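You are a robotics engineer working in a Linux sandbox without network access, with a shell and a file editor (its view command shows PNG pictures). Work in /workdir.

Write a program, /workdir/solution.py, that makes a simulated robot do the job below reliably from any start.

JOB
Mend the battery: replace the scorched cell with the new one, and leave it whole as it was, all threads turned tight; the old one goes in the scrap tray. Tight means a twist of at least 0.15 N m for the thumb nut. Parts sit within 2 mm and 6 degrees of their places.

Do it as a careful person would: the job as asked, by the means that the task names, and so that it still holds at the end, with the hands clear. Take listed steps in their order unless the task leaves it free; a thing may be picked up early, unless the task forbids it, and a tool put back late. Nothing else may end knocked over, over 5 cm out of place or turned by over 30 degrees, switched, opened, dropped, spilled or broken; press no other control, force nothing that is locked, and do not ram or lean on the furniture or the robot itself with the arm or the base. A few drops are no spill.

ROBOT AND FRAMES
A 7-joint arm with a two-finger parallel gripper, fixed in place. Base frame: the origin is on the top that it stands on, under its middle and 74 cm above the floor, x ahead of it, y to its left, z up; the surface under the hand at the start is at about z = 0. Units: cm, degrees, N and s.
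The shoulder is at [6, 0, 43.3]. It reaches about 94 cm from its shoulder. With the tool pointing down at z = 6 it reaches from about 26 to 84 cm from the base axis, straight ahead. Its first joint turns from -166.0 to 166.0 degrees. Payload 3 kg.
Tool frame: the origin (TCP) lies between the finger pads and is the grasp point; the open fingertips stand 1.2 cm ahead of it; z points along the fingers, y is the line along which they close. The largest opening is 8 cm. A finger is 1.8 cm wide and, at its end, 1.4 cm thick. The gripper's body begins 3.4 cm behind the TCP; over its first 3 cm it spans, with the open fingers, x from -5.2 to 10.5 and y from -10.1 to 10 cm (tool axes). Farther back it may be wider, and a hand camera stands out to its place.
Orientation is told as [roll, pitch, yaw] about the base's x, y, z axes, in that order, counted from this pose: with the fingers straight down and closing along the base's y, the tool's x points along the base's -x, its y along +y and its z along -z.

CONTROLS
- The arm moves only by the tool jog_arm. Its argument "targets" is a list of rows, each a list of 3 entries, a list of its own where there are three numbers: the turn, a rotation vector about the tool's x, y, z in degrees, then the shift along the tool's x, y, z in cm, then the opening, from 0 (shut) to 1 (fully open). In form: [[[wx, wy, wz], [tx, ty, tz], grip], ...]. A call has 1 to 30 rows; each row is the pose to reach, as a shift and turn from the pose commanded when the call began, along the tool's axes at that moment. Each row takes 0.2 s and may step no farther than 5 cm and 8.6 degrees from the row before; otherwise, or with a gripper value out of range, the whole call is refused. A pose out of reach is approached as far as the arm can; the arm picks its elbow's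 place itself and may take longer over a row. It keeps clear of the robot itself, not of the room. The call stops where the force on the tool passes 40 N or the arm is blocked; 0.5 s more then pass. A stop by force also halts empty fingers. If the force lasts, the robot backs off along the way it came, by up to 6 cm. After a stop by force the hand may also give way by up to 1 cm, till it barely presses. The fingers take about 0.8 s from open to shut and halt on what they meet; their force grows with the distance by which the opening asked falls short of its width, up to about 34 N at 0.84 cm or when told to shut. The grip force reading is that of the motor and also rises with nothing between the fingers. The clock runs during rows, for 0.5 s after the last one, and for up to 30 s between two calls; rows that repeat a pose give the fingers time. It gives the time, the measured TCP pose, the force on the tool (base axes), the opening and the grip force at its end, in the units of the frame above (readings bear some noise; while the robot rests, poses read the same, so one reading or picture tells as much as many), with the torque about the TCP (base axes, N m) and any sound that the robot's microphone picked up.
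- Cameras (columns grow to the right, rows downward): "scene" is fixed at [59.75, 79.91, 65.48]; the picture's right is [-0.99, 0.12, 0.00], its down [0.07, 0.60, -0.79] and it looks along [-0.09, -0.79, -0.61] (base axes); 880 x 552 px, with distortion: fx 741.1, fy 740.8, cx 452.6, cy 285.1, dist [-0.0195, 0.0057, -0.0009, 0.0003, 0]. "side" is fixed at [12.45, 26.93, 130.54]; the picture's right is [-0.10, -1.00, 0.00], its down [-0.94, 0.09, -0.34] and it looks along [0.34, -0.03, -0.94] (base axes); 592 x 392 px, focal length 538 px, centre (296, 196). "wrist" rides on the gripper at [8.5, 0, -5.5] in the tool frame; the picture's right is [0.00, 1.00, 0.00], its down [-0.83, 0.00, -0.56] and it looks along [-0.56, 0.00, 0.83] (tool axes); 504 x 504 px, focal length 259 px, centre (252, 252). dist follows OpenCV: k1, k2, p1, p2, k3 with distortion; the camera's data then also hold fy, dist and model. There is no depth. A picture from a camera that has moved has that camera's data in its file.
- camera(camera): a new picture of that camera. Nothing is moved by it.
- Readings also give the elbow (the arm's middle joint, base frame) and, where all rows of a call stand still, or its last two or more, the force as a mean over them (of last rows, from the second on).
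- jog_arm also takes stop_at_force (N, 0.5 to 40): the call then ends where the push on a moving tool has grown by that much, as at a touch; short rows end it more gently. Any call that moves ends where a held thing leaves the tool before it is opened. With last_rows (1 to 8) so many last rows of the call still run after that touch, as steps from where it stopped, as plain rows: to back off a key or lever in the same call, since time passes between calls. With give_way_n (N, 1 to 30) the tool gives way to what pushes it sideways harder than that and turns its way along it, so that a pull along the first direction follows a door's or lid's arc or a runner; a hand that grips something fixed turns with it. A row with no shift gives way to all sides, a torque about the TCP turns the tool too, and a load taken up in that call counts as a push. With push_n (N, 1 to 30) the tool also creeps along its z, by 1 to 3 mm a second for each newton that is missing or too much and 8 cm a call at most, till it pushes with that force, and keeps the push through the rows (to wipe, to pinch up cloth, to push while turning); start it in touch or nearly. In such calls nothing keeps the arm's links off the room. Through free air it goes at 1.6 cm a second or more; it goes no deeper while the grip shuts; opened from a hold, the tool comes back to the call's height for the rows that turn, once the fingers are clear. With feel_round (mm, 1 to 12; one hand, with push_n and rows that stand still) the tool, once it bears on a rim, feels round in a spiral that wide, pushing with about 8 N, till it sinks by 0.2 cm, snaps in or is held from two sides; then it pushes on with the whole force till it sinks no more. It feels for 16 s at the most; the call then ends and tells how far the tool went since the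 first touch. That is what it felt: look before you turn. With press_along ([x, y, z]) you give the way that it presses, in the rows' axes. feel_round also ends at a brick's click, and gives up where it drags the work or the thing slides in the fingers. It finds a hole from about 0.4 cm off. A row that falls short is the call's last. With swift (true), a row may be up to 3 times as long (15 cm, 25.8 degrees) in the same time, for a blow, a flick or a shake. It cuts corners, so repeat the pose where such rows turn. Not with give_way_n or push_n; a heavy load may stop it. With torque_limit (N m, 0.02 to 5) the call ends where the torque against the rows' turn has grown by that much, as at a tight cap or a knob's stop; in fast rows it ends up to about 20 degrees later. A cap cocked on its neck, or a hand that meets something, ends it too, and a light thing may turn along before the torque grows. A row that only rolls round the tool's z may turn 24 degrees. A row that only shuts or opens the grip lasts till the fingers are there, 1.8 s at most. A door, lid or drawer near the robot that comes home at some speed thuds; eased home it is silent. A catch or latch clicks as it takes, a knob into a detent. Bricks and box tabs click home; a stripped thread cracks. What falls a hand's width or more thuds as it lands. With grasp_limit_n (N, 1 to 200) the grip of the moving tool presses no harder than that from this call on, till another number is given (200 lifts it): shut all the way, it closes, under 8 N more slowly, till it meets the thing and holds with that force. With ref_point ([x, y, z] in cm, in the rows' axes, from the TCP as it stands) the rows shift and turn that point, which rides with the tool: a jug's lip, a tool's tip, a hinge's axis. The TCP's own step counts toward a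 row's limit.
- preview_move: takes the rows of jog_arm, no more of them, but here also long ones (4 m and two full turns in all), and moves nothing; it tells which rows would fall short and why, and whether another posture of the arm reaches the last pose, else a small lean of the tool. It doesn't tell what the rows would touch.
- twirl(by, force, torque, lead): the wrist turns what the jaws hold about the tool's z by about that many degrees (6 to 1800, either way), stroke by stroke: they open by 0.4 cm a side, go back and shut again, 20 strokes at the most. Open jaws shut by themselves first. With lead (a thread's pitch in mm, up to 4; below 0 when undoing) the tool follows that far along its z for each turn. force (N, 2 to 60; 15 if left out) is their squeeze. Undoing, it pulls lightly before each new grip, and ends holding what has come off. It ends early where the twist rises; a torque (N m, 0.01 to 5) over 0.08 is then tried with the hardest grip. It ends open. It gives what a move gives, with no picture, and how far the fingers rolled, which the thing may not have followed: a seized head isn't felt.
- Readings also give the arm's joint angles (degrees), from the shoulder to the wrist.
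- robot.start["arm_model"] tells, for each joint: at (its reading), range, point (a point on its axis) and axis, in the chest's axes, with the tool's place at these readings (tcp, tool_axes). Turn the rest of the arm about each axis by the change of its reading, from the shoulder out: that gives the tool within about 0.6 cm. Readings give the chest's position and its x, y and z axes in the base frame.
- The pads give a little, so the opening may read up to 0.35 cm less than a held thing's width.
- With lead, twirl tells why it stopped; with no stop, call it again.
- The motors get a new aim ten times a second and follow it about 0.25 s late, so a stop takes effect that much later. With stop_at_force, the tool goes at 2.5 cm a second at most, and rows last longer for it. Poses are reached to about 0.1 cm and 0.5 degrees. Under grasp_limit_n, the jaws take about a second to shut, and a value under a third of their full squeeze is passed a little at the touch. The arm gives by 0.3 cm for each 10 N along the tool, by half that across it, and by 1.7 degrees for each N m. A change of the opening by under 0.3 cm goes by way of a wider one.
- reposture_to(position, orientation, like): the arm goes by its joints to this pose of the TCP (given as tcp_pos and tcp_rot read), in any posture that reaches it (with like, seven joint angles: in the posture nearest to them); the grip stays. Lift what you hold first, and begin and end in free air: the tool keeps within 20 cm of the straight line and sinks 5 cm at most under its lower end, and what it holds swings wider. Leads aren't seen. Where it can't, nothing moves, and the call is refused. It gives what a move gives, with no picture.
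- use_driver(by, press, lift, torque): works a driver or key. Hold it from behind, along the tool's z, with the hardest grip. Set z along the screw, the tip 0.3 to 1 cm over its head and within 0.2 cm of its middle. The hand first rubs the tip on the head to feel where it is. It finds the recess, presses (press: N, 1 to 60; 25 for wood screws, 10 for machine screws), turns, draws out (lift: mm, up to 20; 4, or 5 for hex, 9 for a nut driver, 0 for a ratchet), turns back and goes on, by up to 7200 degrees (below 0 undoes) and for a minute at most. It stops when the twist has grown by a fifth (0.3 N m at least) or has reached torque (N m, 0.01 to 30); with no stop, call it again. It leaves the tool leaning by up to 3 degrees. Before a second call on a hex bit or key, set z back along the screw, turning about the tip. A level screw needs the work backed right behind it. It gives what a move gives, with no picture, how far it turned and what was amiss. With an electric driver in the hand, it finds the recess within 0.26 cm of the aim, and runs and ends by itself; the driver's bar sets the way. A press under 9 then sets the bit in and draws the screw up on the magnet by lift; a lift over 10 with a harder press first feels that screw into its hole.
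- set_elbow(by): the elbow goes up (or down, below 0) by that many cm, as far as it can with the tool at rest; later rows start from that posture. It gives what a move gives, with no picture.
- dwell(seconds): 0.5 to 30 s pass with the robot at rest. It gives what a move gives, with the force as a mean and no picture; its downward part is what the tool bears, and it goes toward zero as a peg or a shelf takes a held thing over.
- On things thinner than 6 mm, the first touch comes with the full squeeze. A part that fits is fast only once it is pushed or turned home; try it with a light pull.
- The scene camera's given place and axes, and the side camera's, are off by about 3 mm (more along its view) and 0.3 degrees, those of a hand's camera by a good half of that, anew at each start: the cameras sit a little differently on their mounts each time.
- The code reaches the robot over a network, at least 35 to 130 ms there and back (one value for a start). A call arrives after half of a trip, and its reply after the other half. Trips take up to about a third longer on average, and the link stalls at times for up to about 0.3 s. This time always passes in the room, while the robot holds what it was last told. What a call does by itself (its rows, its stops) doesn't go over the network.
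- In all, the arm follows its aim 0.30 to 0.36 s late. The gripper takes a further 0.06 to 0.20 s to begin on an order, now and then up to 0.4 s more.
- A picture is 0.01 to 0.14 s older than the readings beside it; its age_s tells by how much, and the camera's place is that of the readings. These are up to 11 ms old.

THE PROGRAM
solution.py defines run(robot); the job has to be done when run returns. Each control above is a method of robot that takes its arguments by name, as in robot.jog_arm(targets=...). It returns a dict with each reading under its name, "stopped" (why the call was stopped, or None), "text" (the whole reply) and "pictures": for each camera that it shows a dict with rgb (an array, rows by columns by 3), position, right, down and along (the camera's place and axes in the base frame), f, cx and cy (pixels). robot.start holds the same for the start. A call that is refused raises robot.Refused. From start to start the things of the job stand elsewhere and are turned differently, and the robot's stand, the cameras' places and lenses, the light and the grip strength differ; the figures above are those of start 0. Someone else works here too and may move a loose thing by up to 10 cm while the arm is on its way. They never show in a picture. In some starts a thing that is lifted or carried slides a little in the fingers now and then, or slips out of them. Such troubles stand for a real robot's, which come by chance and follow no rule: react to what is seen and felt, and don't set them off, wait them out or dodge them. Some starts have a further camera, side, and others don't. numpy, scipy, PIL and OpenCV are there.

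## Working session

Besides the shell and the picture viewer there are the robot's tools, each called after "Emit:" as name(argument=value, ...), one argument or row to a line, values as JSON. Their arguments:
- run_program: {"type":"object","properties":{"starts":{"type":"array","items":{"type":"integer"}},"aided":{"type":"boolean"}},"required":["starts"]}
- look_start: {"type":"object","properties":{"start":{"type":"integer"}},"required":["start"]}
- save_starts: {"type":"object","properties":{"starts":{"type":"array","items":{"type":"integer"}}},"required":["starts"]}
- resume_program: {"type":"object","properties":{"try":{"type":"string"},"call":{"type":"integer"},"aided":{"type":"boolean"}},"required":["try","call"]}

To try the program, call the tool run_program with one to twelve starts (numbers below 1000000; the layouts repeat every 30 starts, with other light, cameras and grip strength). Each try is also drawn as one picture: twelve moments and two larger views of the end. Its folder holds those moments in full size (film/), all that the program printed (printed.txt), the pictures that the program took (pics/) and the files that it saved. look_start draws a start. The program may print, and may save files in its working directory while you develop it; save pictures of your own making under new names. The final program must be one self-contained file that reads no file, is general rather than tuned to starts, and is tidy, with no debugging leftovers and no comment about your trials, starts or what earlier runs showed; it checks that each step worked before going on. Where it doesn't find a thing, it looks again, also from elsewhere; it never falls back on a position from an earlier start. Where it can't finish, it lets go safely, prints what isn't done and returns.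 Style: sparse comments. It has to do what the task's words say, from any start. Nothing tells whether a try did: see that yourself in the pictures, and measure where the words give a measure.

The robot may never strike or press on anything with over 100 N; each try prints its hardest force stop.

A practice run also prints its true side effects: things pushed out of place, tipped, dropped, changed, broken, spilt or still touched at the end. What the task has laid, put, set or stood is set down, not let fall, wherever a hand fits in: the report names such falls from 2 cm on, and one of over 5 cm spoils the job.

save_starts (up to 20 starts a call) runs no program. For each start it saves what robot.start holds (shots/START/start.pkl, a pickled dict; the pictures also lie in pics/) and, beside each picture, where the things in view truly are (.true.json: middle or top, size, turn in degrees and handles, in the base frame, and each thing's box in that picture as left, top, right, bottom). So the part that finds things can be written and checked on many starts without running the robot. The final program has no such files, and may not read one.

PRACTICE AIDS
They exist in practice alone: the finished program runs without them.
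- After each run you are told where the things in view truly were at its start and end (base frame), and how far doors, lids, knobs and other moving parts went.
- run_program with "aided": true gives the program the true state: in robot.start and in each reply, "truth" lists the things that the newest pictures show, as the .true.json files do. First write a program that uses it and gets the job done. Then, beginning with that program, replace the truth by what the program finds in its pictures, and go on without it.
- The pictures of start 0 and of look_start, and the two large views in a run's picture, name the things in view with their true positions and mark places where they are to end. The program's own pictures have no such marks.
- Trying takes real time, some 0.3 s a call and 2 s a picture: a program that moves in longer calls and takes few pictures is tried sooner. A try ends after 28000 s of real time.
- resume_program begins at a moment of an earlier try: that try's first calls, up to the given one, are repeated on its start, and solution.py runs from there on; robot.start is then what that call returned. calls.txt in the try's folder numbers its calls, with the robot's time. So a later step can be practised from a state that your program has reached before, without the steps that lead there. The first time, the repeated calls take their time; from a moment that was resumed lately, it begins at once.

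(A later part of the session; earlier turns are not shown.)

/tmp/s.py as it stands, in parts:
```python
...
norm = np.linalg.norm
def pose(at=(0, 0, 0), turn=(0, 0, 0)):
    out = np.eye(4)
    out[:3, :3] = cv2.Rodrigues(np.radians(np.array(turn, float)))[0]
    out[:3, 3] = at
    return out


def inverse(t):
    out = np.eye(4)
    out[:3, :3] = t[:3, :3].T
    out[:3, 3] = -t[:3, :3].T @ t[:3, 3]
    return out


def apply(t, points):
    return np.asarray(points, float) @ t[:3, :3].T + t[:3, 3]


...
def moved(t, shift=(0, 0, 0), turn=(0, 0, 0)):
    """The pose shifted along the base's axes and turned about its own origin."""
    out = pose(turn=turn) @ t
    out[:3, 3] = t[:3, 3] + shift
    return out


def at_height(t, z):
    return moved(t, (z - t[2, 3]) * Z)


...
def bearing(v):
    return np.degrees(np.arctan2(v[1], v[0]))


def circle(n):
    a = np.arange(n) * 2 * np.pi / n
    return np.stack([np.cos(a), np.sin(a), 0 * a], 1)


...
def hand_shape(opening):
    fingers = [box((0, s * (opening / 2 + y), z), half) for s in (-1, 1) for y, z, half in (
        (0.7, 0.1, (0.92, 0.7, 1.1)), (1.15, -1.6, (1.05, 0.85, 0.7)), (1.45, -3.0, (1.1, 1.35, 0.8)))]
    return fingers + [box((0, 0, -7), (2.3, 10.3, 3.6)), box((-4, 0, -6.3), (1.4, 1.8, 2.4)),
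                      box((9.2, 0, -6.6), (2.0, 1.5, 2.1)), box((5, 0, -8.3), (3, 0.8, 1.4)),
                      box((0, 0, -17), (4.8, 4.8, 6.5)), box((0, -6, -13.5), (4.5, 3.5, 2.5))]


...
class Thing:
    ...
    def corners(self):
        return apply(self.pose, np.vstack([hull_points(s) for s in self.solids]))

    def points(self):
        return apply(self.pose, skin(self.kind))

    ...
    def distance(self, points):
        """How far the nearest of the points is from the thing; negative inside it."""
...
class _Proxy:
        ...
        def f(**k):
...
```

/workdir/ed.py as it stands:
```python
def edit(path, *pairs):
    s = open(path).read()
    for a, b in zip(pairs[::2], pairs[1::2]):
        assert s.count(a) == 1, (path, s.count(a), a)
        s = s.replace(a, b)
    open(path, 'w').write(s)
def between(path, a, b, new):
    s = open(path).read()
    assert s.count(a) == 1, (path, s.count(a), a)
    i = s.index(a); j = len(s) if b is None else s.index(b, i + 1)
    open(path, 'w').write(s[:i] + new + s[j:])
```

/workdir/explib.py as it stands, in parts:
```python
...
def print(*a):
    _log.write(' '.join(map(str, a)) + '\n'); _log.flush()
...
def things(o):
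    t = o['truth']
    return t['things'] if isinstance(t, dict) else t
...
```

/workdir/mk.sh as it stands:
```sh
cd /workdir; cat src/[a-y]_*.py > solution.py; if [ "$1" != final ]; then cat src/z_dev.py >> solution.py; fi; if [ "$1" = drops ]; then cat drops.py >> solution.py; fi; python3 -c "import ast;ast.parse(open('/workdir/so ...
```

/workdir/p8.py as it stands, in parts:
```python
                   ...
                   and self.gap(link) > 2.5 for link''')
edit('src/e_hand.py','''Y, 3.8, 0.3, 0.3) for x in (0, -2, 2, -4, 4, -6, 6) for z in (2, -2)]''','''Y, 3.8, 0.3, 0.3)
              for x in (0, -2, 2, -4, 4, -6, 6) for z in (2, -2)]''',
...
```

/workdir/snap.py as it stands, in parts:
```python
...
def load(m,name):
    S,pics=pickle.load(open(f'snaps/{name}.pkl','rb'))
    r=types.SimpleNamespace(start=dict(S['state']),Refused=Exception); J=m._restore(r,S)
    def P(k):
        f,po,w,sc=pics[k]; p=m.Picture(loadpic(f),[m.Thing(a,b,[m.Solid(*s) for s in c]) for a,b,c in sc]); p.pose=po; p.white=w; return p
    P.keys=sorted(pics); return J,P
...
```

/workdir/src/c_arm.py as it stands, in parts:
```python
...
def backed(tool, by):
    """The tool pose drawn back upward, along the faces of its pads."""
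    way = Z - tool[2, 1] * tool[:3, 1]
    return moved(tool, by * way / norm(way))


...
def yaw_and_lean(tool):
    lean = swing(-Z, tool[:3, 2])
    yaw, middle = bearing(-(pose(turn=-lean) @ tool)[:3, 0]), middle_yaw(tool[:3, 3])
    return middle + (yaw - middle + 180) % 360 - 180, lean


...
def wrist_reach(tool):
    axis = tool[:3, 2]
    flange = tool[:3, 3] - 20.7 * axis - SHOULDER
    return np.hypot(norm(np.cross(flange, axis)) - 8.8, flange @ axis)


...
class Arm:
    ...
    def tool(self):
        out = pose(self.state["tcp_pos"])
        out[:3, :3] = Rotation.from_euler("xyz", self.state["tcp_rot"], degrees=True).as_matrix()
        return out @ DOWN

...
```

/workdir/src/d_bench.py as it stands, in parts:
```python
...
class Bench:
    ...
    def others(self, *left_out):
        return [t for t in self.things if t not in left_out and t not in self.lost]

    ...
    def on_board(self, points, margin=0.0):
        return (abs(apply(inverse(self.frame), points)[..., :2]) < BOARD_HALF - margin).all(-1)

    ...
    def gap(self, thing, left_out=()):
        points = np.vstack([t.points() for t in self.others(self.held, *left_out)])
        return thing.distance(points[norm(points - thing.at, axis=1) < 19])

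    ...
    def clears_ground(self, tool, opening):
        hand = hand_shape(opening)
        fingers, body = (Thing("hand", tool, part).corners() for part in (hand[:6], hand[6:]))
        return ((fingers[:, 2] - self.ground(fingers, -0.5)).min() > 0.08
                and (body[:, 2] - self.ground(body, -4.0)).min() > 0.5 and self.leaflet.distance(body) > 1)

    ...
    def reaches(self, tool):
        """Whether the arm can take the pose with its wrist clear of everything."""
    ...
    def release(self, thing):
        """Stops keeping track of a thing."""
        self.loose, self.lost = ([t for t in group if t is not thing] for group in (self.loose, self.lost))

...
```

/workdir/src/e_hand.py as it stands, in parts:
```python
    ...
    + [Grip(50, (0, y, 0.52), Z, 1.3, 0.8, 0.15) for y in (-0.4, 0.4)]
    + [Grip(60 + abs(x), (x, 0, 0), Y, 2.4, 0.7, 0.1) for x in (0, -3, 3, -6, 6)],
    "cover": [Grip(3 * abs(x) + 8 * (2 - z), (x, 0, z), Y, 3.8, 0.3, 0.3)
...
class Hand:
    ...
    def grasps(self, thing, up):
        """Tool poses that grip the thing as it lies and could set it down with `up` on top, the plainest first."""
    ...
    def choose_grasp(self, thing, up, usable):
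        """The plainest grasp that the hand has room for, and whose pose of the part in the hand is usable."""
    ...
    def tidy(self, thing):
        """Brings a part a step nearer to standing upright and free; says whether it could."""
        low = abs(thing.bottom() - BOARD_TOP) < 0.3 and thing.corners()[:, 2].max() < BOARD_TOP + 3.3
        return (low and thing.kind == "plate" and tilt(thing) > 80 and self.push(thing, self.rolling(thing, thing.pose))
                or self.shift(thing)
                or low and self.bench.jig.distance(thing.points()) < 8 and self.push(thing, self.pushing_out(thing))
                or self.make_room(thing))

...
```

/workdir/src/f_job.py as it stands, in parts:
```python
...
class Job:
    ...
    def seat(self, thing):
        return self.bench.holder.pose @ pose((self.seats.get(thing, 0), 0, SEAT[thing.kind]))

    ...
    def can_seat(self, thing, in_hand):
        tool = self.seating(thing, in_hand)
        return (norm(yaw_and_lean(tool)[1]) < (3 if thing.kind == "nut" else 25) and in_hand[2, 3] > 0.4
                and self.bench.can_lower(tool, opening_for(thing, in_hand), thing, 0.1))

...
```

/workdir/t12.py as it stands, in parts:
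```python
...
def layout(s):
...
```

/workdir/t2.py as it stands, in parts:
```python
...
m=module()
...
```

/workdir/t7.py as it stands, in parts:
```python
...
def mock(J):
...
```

View /workdir/runs/027_start40/film.png

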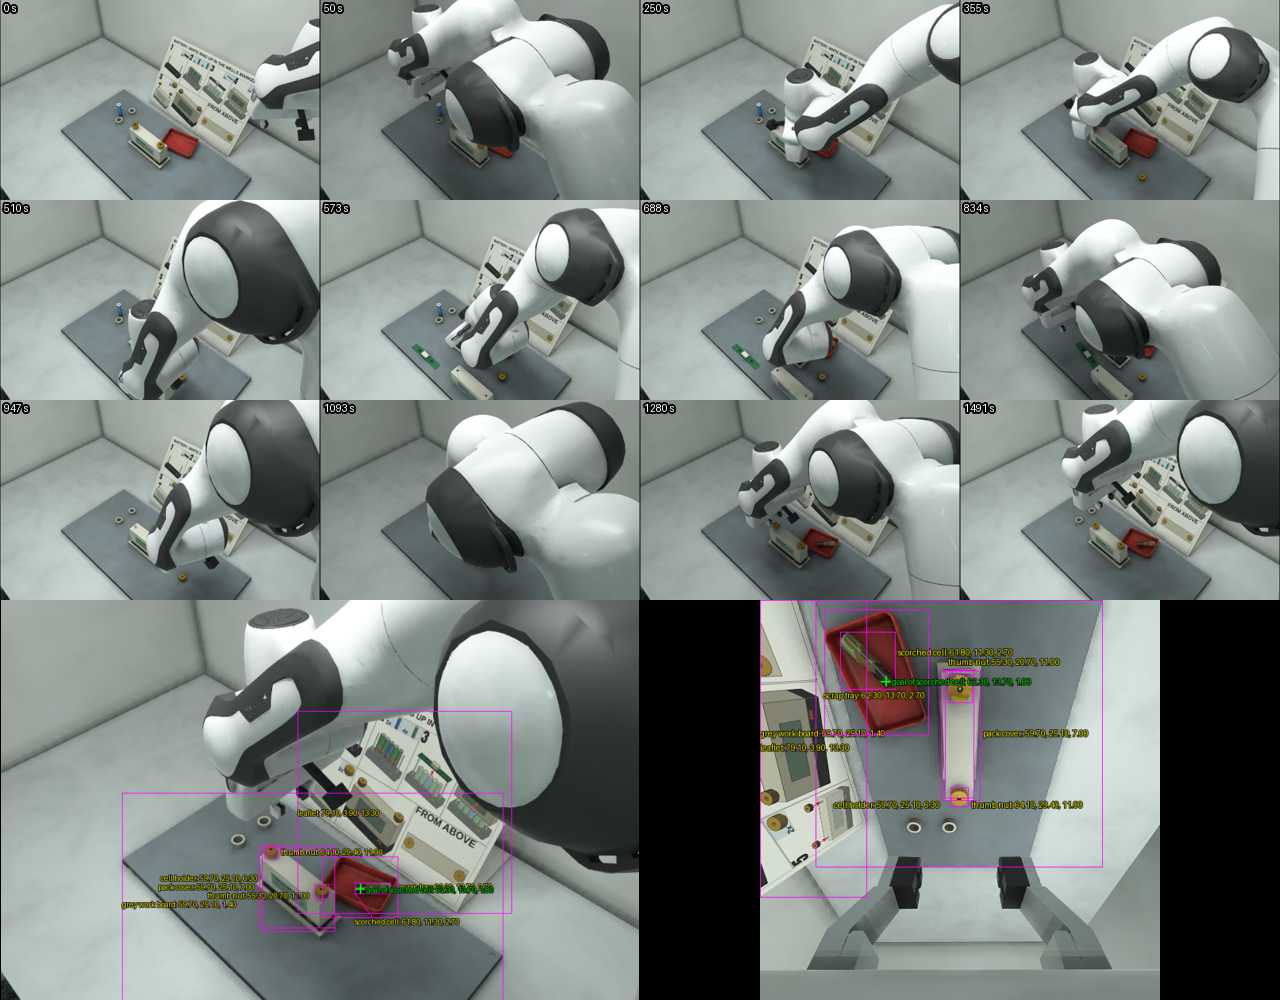

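```bash
cd /workdir && grep -n "!!\|FOUND\|# take\|CHANGED" runs/027_start40/log.txt | cut -c1-60,60-170 | sed 's/tray.*; new/new/' ; n=$(grep -n "not where it was" runs/027_start40/log.txt | cut -d: -f1); sed -n "$((n-10)),$((n+1))p" runs/027_start40/log.txt | cut -c1-200;  n=$(grep -n "did not close" runs/027_start40/log.txt | cut -d: -f1); sed -n "$((n-14)),$((n+1))p" runs/027_start40/log.txt | cut -c1-200; grep "# survey" runs/027_start{37,40}/log.txt | sed 's/.*{/{/'; grep -n "CHANGED\|FOUND" runs/027_start37/log.txt | sed 's/CHANGED.*lost/lost/'
```

```text
42:   # recheck CHANGED new cell [78.25 37.    4.65] yaw 45.1 up [0. 0. 1.] lost [] cpu 0.7
60:   # take nut [55.27 20.77 11.99] yaw 45.1 up [-0.  0.  1.] in hand [ 0.06 -0.    0.72] [ 0.  -0.1  0. ] cpu 0.1
71:   # recheck CHANGED new cell [77.18 36.88  4.65] yaw 45.1 up [0. 0. 1.]; nut [55.25 20.77 13.52] yaw 45.1 up [-0.  0.
111:   # recheck CHANGED new cell [78.37 36.99  4.65] yaw 45.1 up [0. 0. 1.]; nut [48.41 13.82  2.11] yaw -164.9 up [0. 0
126:   # take nut [64.   29.52 12.23] yaw 45.1 up [-0.  0.  1.] in hand [-0.05 -0.    0.72] [ 0.  -0.3  0. ] cpu 0.1
185:   # take cover [59.67 25.08  7.05] yaw 45.0 up [-0.  0.  1.] in hand [-0.07  0.02  2.24] [-0.14  0.15  0.  ] cpu 0.1
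243:   # take plate [59.62 25.12  8.44] yaw 45.0 up [-0.  0.  1.] in hand [-0.01  0.02  1.41] [-0.03 -0.57  0.  ] cpu 0.1
299:   # recheck CHANGED new cell [77.25 36.73  4.65] yaw 45.1 up [0. 0. 1.]; nut [48.41 13.82  2.11] yaw -164.9 up [0. 0
312:   # take old cell [59.63 25.08  5.05] yaw 45.1 up [-0.  0.  1.] in hand [ 1.3  -0.    2.57] [ 0.  29.7 -0. ] cpu 0.0
377:   # search FOUND old cell [61.84 11.3   2.71] yaw 89.9 up [ 0.  1. -0.] cpu 1.2
392:   # recheck CHANGED new cell [78.27 36.97  4.65] yaw 45.1 up [0. 0. 1.]; nut [48.41 13.82  2.11] yaw -164.9 up [0. 0
407:   # take new cell [78.21 36.94  4.65] yaw 45.1 up [ 0. -0.  1.] in hand [ 0.95 -0.    2.83] [ 0. 20. -0.] cpu 0.0
462:   !! Setback it is not where it was
488:   # search FOUND plate [58.16 32.79  1.53] yaw 34.5 up [0. 0. 1.] cpu 3.9
510:   !! Setback the fingers did not close on it
543:   # search FOUND plate [58.21 32.73  1.53] yaw 34.9 up [0. 0. 1.] cpu 3.4
567:   # take plate [58.2  32.73  1.53] yaw 35.0 up [-0.  0.  1.] in hand [ 5.79 -0.03  2.31] [ -0.25 -10.29   0.  ] cpu 0.1
632:   # take cover [43.84 23.94  4.65] yaw 45.0 up [-0.  0.  1.] in hand [0.01 0.02 2.28] [-0.38  0.08  0.  ] cpu 0.1
700:   # take nut [48.43 13.87  2.11] yaw -164.9 up [-0.  0.  1.] in hand [-0.04  0.    0.75] [-0.  0.  0.] cpu 0.1
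785:   # take nut [70.36 23.05  2.11] yaw -64.7 up [-0.  0.  1.] in hand [ 0.  -0.   0.7] [ 0.  -0.2  0. ] cpu 0.1
261 refit/find_studs/look_from/travel/move jog_a t 712.6 [66.02, 31.56, 14.42] [-0.5, 0.1, 45.3] op 3.02 Fz 0.3 j [6, -8, 39] 
262 refit/find_studs/look_from/look wrist
   . refine holder [59.68 25.11  0.  ] yaw 45.0 up [-0.  0.  1.] d [-0.05 -0.    0.  ] q 0.67
263 refit/pick/reach_for/travel/move jog_a t 715.2 [58.25, 40.83, 14.46] [-0.5, 0.0, 45.3] op 3.02 Fz 0.0 j [7, -8, 38] 
264 refit/pick/reach_for/look wrist
265 refit/pick/reach_for/look scene
266 refit/pick/reach_for/jaws jog_a t 717.0 [58.27, 40.83, 14.48] [-0.5, 0.0, 45.3] op 2.91 Fz -0.3 j [7, -8, 38] 
267 refit/pick/reach_for/move jog_a t 718.9 [58.2, 40.7, 6.38] [-0.1, 0.0, 45.3] op 2.91 Fz -0.1 j [6, -9, 32] 
268 refit/pick/reach_for/look wrist
   . refine plate [58.3  40.72  1.53] yaw 44.9 up [-0. -0.  1.] d [-0.01  0.01  0.  ] q 0.41
   !! Setback it is not where it was
269 recover/rise/creep jog_a t 721.1 [58.21, 40.69, 8.86] [-0.1, 0.0, 45.3] op 2.91 Fz 0.6 j [6, -9, 33] 
293 refit/find_studs/look_from/look wrist
   . refine holder [59.68 25.13  0.  ] yaw 44.9 up [-0.  0.  1.] d [-0.05  0.01  0.  ] q 0.66
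294 refit/pick/reach_for/travel/move jog_a t 765.0 [63.24, 36.31, 14.48] [0.0, 10.0, 34.7] op 8.0 Fz 0.5 j [6, -6, 56] 
295 refit/pick/reach_for/look wrist
296 refit/pick/reach_for/look scene
297 refit/pick/reach_for/jaws jog_a t 766.6 [63.24, 36.3, 14.47] [0.0, 9.9, 34.7] op 3.71 Fz 0.0 j [6, -6, 56] 
298 refit/pick/reach_for/move jog_a t 768.5 [63.21, 36.28, 6.35] [0.0, 9.9, 34.7] op 3.71 Fz 0.8 j [5, -7, 51] 
299 refit/pick/reach_for/look wrist
   . refine plate [58.15 32.8   1.53] yaw 34.6 up [-0. -0.  1.] d [-0.01  0.01  0.  ] q 0.99
300 refit/pick/reach_for/move jog_a t 770.3 [63.23, 36.28, 5.63] [0.0, 9.9, 34.7] op 3.71 Fz 0.3 j [5, -7, 50] 
301 refit/pick/reach_for/creep jog_a t 772.2 [63.21, 36.3, 2.98] [0.0, 10.0, 34.7] op 3.71 Fz 0.0 j [5, -7, 49] 
302 refit/pick/reach_for/settle/move jog_a t 773.8 [63.23, 36.28, 2.88] [0.0, 9.9, 34.7] op 3.71 Fz -0.4 j [5, -7, 49] 
303 refit/pick/jaws jog_a t 775.3 [63.21, 36.43, 2.96] [0.0, 9.9, 34.7] op 0.0 Fz 2.6 j [5, -7, 49] 
304 refit/pick/take/jaws jog_a t 776.6 [63.23, 36.32, 2.84] [0.0, 9.9, 34.7] op 3.68 Fz -0.1 j [5, -7, 49] 
   !! Setback the fingers did not close on it
305 recover/rise/creep jog_a t 778.5 [63.22, 36.35, 5.35] [0.1, 9.9, 34.7] op 3.68 Fz -0.7 j [5, -7, 50] 
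{'wrist': (array([ 0.2, -0.2, -0.1]), array([-0.15,  0.11, -0.11])), 'scene': (array([0., 0., 0.]), array([ 0.04,  0.08, -0.01])), 'side': (array([0., 0., 0.]), array([-0.07, -0.19, -0.12]))} cpu 3.1
{'wrist': (array([0.01, 0.03, 0.02]), array([ 0.01,  0.06, -0.05])), 'scene': (array([0., 0., 0.]), array([-0.42,  0.13, -0.02])), 'side': (array([0., 0., 0.]), array([-0.14,  0.1 ,  0.01]))} cpu 3.3
42:   # recheck lost [] cpu 0.4
72:   # recheck lost [] cpu 0.1
149:   # recheck lost [] cpu 0.1
170:   # recheck lost [] cpu 0.1
297:   # recheck lost [] cpu 0.1
375:   # recheck lost [] cpu 0.1
429:   # search FOUND old cell [46.72  5.79  2.71] yaw 15.3 up [-0.96 -0.26  0.  ] cpu 1.2
572:   # recheck lost ['cover'] cpu 0.1
600:   # search FOUND cover [51.56 26.95  4.65] yaw 40.7 up [-0.  0.  1.] cpu 3.6
```

```bash
cd /workdir && python3 - <<'E'
from ed import *
edit('src/e_hand.py','Y, 2.4, 0.7, 0.1)','Y, 2.4, 0.7, 0.55)')
E
bash mk.sh; cat > t13.py <<'E'
from t7 import *
from t12 import layout
import io,contextlib,sys
rng=np.random.default_rng(int(sys.argv[1])+int(sys.argv[2]))
for s in range(int(sys.argv[1]),30,2):
    J=layout(s)
    if not J: continue
    b,h=J.bench,J.hand; mock(J); J.seats=dict(zip(b.nuts,(-6.22,6.22)))
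    J.old_cell.pose=m.moved(b.tray.pose@m.pose(turn=90*m.Y))
    out=[]
    for t in [b.new_cell,J.plate,b.cover]+b.nuts:
      for rep in range(3):
        keep={x:x.pose for x in b.things}; p0=t.pose
        for _ in range(500):
            t.pose=m.moved(p0,m.circle(100)[rng.integers(100)]*rng.uniform(4,10),rng.uniform(-25,25)*m.Z)
            if b.gap(t,[t])>0.6 and b.on_board(t.corners()).all(): break
        w=m.apply(m.inverse(b.frame),t.at)[:2]; f=io.StringIO(); r='LOOP'
        with contextlib.redirect_stdout(f):
          for i in range(7):
            g=h.choose_grasp(t,m.Z,lambda ih:J.can_seat(t,ih))
            if g: r='ok'; break
            if not h.tidy(t): r='FAIL'; break
        steps=[' '.join(l.split()[:2 if 'shift' in l else 1]) for l in f.getvalue().split('\n') if l]
        if r!='ok' or steps or g.cost>25: print(s,t.kind,w,r,steps,g and ('%.0f'%g.cost,g.grip.cost,'lean %.0f'%m.norm(m.yaw_and_lean(g.tool)[1])),flush=True)
        for x in keep: x.pose=keep[x]
      t.pose=J.seat(t); b.release(t)
E
(timeout 560 python3 t13.py 0 0 > o0.txt 2>&1 & timeout 560 python3 t13.py 1 0 > o1.txt 2>&1; wait); cat o0.txt o1.txt | sort -n
```

```text
0 nut [-2.88 -7.24] ok ['shift nut'] ('4', 0, 'lean 0')
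0 nut [-4.31 -6.73] ok ['shift nut'] ('0', 0, 'lean 0')
0 plate [-7.67  9.64] ok [] ('34', 30, 'lean 0')
0 plate [0.23 8.67] ok [] ('44', 30, 'lean 10')
1 nut [ 7.98 -5.62] ok ['shift nut'] ('1', 0, 'lean 0')
1 nut [-10.14  -0.88] FAIL [] None
2 nut [-1.54 -5.97] ok ['shift nut'] ('0', 0, 'lean 0')
2 nut [-11.36  -1.11] ok ['shift nut'] ('3', 0, 'lean 0')
2 plate [-7.95  6.79] ok [] ('34', 30, 'lean 0')
3 nut [  1.74 -12.3 ] LOOP ['shift nut', 'shift nut', 'shift nut', 'shift nut', 'shift nut', 'shift nut', 'shift nut'] None
3 nut [ 0.73 -5.42] ok ['shift nut'] ('0', 0, 'lean 0')
3 nut [-3.46 -6.25] ok ['shift nut'] ('0', 0, 'lean 0')
3 plate [12.54 -0.32] ok [] ('49', 30, 'lean 10')
4 nut [-10.16 -15.  ] ok ['shift nut'] ('2', 0, 'lean 0')
4 plate [-6.33  9.83] ok [] ('55', 30, 'lean 20')
5 nut [ 2.94 -5.13] ok ['shift nut'] ('0', 0, 'lean 0')
5 nut [ 6.34 -6.9 ] ok ['shift nut'] ('0', 0, 'lean 0')
6 nut [  2.62 -11.35] ok ['shift nut', 'shift nut'] ('4', 0, 'lean 0')
6 nut [-6.34 -8.31] ok ['shift nut'] ('4', 0, 'lean 0')
8 nut [ 4.5  -6.71] ok ['shift nut'] ('0', 0, 'lean 0')
8 nut [-4.14 -7.21] ok ['shift nut'] ('0', 0, 'lean 0')
8 plate [-7.22  5.27] ok [] ('54', 30, 'lean 20')
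9 new cell [27.38  0.51] ok ['shift new'] ('0', 0.0, 'lean 0')
9 nut [ -4.26 -13.03] ok ['shift nut'] ('4', 0, 'lean 0')
9 nut [ 3.55 -6.87] ok ['shift nut'] ('0', 0, 'lean 0')
9 nut [-0.56 -5.66] ok ['shift nut'] ('0', 0, 'lean 0')
9 nut [-2.49 -5.94] ok ['shift nut'] ('0', 0, 'lean 0')
9 nut [10.29 -3.47] ok ['shift nut'] ('0', 0, 'lean 0')
9 plate [-10.56   9.73] ok [] ('33', 30, 'lean 0')
9 plate [-4.45  8.27] FAIL [] None
10 new cell [27.33 -9.95] FAIL [] None
10 nut [ 14.38 -10.33] ok ['shift nut'] ('0', 0, 'lean 0')
10 plate [6.53 8.53] ok [] ('34', 30, 'lean 0')
12 nut [ 3.42 -7.02] FAIL [] None
12 plate [6.19 7.89] ok [] ('35', 30, 'lean 0')
12 plate [7.83 6.02] ok [] ('45', 30, 'lean 10')
15 nut [ 1.65 -7.29] ok ['shift nut'] ('0', 0, 'lean 0')
15 nut [-11.58  -0.79] FAIL [] None
15 nut [-9.09 -4.45] ok ['shift nut'] ('0', 0, 'lean 0')
18 nut [-0.2  -6.77] ok ['shift nut'] ('0', 0, 'lean 0')
18 nut [-11.49 -15.23] ok ['shift nut'] ('4', 0, 'lean 0')
18 nut [-3.92 -5.49] ok ['shift nut'] ('0', 0, 'lean 0')
18 plate [3.3 7.6] FAIL [] None
18 plate [3.83 9.31] FAIL [] None
18 plate [6.47 8.95] ok [] ('35', 30, 'lean 0')
19 plate [19.35  1.34] ok [] ('35', 30, 'lean 0')
21 new cell [ 24.51 -15.07] FAIL [] None
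21 plate [-2.77  6.76] ok [] ('55', 40, 'lean 10')
22 nut [-11.81   0.13] ok ['shift nut'] ('0', 0, 'lean 0')
23 nut [ -5.83 -12.67] ok ['shift nut'] ('4', 0, 'lean 0')
23 nut [ -8.57 -15.03] ok ['shift nut'] ('4', 0, 'lean 0')
24 nut [ -0.22 -12.27] ok ['shift nut', 'shift nut', 'shift nut', 'shift nut', 'shift nut', 'shift nut'] ('0', 0, 'lean 0')
24 nut [ 7.13 -4.96] ok ['shift nut'] ('0', 0, 'lean 0')
24 nut [-1.07 -4.65] ok ['shift nut'] ('1', 0, 'lean 0')
24 plate [-0.94  6.98] ok [] ('45', 30, 'lean 10')
24 plate [-4.11  7.01] ok ['shift cover'] ('44', 30, 'lean 10')
25 nut [-5.65 -4.8 ] ok ['shift nut'] ('0', 0, 'lean 0')
25 plate [-4.77  6.82] ok ['shift cover'] ('44', 30, 'lean 10')
25 plate [-6.36  9.53] ok [] ('45', 30, 'lean 10')
25 plate [-7.57  7.64] ok [] ('44', 30, 'lean 10')
26 new cell [17.42 -4.66] ok ['shift new'] ('0', 0.0, 'lean 0')
26 nut [ -6.13 -13.09] ok ['shift nut'] ('4', 0, 'lean 0')
26 nut [ -7.78 -15.14] ok ['shift nut'] ('3', 0, 'lean 0')
26 nut [ 8.76 -6.07] FAIL [] None
26 nut [11.2  -6.33] ok ['shift nut'] ('2', 0, 'lean 0')
26 plate [6.18 7.75] ok [] ('35', 30, 'lean 0')
26 plate [8.5  9.82] ok [] ('36', 30, 'lean 0')
26 plate [9.85 7.83] ok [] ('35', 30, 'lean 0')
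28 cover [-3.36  6.91] ok [] ('38', 18, 'lean 20')
28 nut [ -5.23 -13.08] ok ['shift nut'] ('4', 0, 'lean 0')
28 plate [-16.7    2.17] ok [] ('54', 30, 'lean 20')
28 plate [-4.4  6.3] ok ['push'] ('55', 40, 'lean 10')
28 plate [-5.69  7.3 ] ok ['shift cover'] ('35', 30, 'lean 0')
29 plate [10.96 10.13] ok [] ('34', 30, 'lean 0')
29 plate [8.69 8.23] ok [] ('34', 30, 'lean 0')
```

```bash
cd /workdir && python3 - <<'E'
from ed import *
edit('t13.py',"        if r!='ok' or steps or g.cost>25:","        if r!='ok' or len(steps)>2: pickle.dump((s,b.things.index(t),[(keep[x] if x is not t else p1) for x in b.things],[b.things.index(x) for x in b.loose]),open('cases/%d_%s_%d_%d.pkl'%(s,sys.argv[2],b.things.index(t),rep),'wb'))\n        if r!='ok' or len(steps)>2:","        w=m.apply","        p1=t.pose; w=m.apply")
E
mkdir -p cases; (timeout 560 python3 t13.py 0 0 > o0.txt 2>&1 & timeout 560 python3 t13.py 1 0 > o1.txt 2>&1; wait); cat > t14.py <<'E'
from t7 import *
from t12 import layout
import glob,collections
def case(f):
    s,i,poses,loose=pickle.load(open(f,'rb')); J=layout(s); b=J.bench; J.seats=dict(zip(b.nuts,(-6.22,6.22)))
    for x,p in zip(b.things,poses): x.pose=p
    b.loose=[b.things[k] for k in loose]; mock(J); return J,b.things[i]
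def why(b,tool,op,t):
    hs=m.hand_shape(op); o=set()
    for by in (0,2,4,6):
        T=m.backed(tool,by)
        for nm,part,mg in (('fing',hs[:6],.12),('body',hs[6:],.32)):
            H=m.Thing('hand',T,part)
            o|={nm+'/'+x.kind for x in b.others(t) if H.distance(x.points())<mg}
    if not b.clears_ground(tool,op): o.add('ground')
    if not (b.reaches(tool) and b.reaches(m.at_height(tool,16)) and all(21.5<m.wrist_reach(m.at_height(tool,z))<70.5 for z in (tool[2,3],12,19))): o.add('reach')
    return tuple(sorted(o))
if __name__=='__main__':
  for f in sys.argv[1:] or sorted(glob.glob('cases/*')):
    J,t=case(f); b,h=J.bench,J.hand
    uv=lambda x:'%s(%.1f %.1f|%.0f)'%(x.kind,*m.apply(m.inverse(b.frame),x.at)[:2],m.bearing(x.pose[:3,0])-45)
    print(f,uv(t),'r=%.0f'%m.norm((t.at-m.SHOULDER)[:2]),[uv(x) for x in b.loose if x is not t])
    C=collections.Counter(why(b,g.tool,g.grip.width+1.3,t) for g in h.grasps(t,m.Z)[::2 if t.kind in m.ROUND else 1][:150])
    print('    ',sorted(C.items(),key=lambda kv:len(kv[0]))[:5],flush=True)
E
python3 t14.py
```

```text
cases/10_0_6_1.pkl new cell(27.3 -9.9|-145) r=88 ['tray(-6.2 -9.9|15)', 'nut(-16.0 0.0|0)', 'nut(6.0 -9.0|90)', 'cover(-12.0 10.5|0)', 'plate(10.0 12.0|0)']
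     [(('reach',), 140), (('ground', 'reach'), 10)]
cases/12_0_4_0.pkl nut(3.4 -7.0|109) r=63 ['tray(-4.5 -10.1|10)']
     [(('fing/tray',), 4), (('body/cover', 'fing/tray'), 9), (('fing/tray', 'ground'), 11), (('body/cover', 'body/plate', 'fing/tray'), 4), (('body/cover', 'body/holder', 'fing/tray'), 2)]
cases/15_0_3_2.pkl nut(-11.6 -0.8|85) r=33 ['tray(-21.5 -4.9|-180)', 'nut(12.0 7.5|0)']
     [(('body/cover',), 6), (('reach',), 2), (('body/tray',), 4), (('body/cover', 'body/plate'), 7), (('body/cover', 'reach'), 11)]
cases/18_0_9_0.pkl plate(3.3 7.6|-5) r=59 ['tray(-21.6 -5.0|-180)', 'nut(-6.0 -9.0|90)', 'nut(6.0 -9.0|90)', 'cover(-12.0 10.5|0)']
     [(('body/cover',), 12), (('body/cell', 'body/new cell'), 2), (('body/cell', 'body/holder'), 1), (('body/cell', 'body/cover'), 2), (('body/cover', 'reach'), 2)]
cases/18_0_9_2.pkl plate(3.8 9.3|1) r=60 ['tray(-21.6 -5.0|-180)', 'nut(-6.0 -9.0|90)', 'nut(6.0 -9.0|90)', 'cover(-12.0 10.5|0)']
     [(('body/cover',), 14), (('body/cell', 'body/holder'), 7), (('body/cell', 'body/new cell'), 2), (('body/cell', 'body/cover'), 4), (('body/cover', 'reach'), 6)]
cases/1_0_3_0.pkl nut(-10.1 -0.9|95) r=37 ['tray(-21.4 -5.0|-180)', 'nut(12.0 -6.0|0)']
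     [(('body/cover', 'reach'), 2), (('body/cover', 'body/old cell'), 1), (('body/cover', 'body/holder', 'body/plate'), 1), (('body/cover', 'body/plate', 'reach'), 2), (('body/cover', 'body/plate', 'fing/jig'), 1)]
cases/21_0_6_1.pkl new cell(24.5 -15.1|-178) r=85 ['tray(-21.5 -4.9|-180)', 'nut(-6.0 -9.0|90)', 'nut(6.0 -9.0|90)', 'cover(12.0 10.5|0)', 'plate(-8.0 13.5|0)']
     [(('reach',), 32), (('ground', 'reach'), 118)]
cases/24_0_4_2.pkl nut(-0.2 -12.3|103) r=53 ['tray(-21.5 -5.1|-180)']
     [((), 2), (('ground',), 58), (('body/cover',), 4), (('reach',), 8), (('body/cover', 'ground'), 24)]
cases/26_0_4_1.pkl nut(8.8 -6.1|95) r=76 ['tray(-21.4 -5.0|-180)']
     [(('body/cover',), 4), (('reach',), 16), (('body/cover', 'body/plate'), 7), (('body/cover', 'reach'), 17), (('ground', 'reach'), 5)]
cases/3_0_4_0.pkl nut(1.7 -12.3|107) r=65 ['tray(-8.5 8.6|-187)']
     [((), 2), (('ground',), 56), (('body/cover',), 3), (('reach',), 7), (('body/cover', 'ground'), 23)]
cases/9_0_9_1.pkl plate(-4.4 8.3|-8) r=52 ['tray(-21.5 -4.9|-180)', 'nut(-6.0 -9.0|90)', 'nut(6.0 -9.0|90)', 'cover(12.0 10.5|0)']
     [(('body/cover',), 10), (('body/cell', 'body/holder'), 6), (('body/holder', 'reach'), 2), (('body/cover', 'body/holder'), 4), (('ground', 'reach'), 1)]
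```

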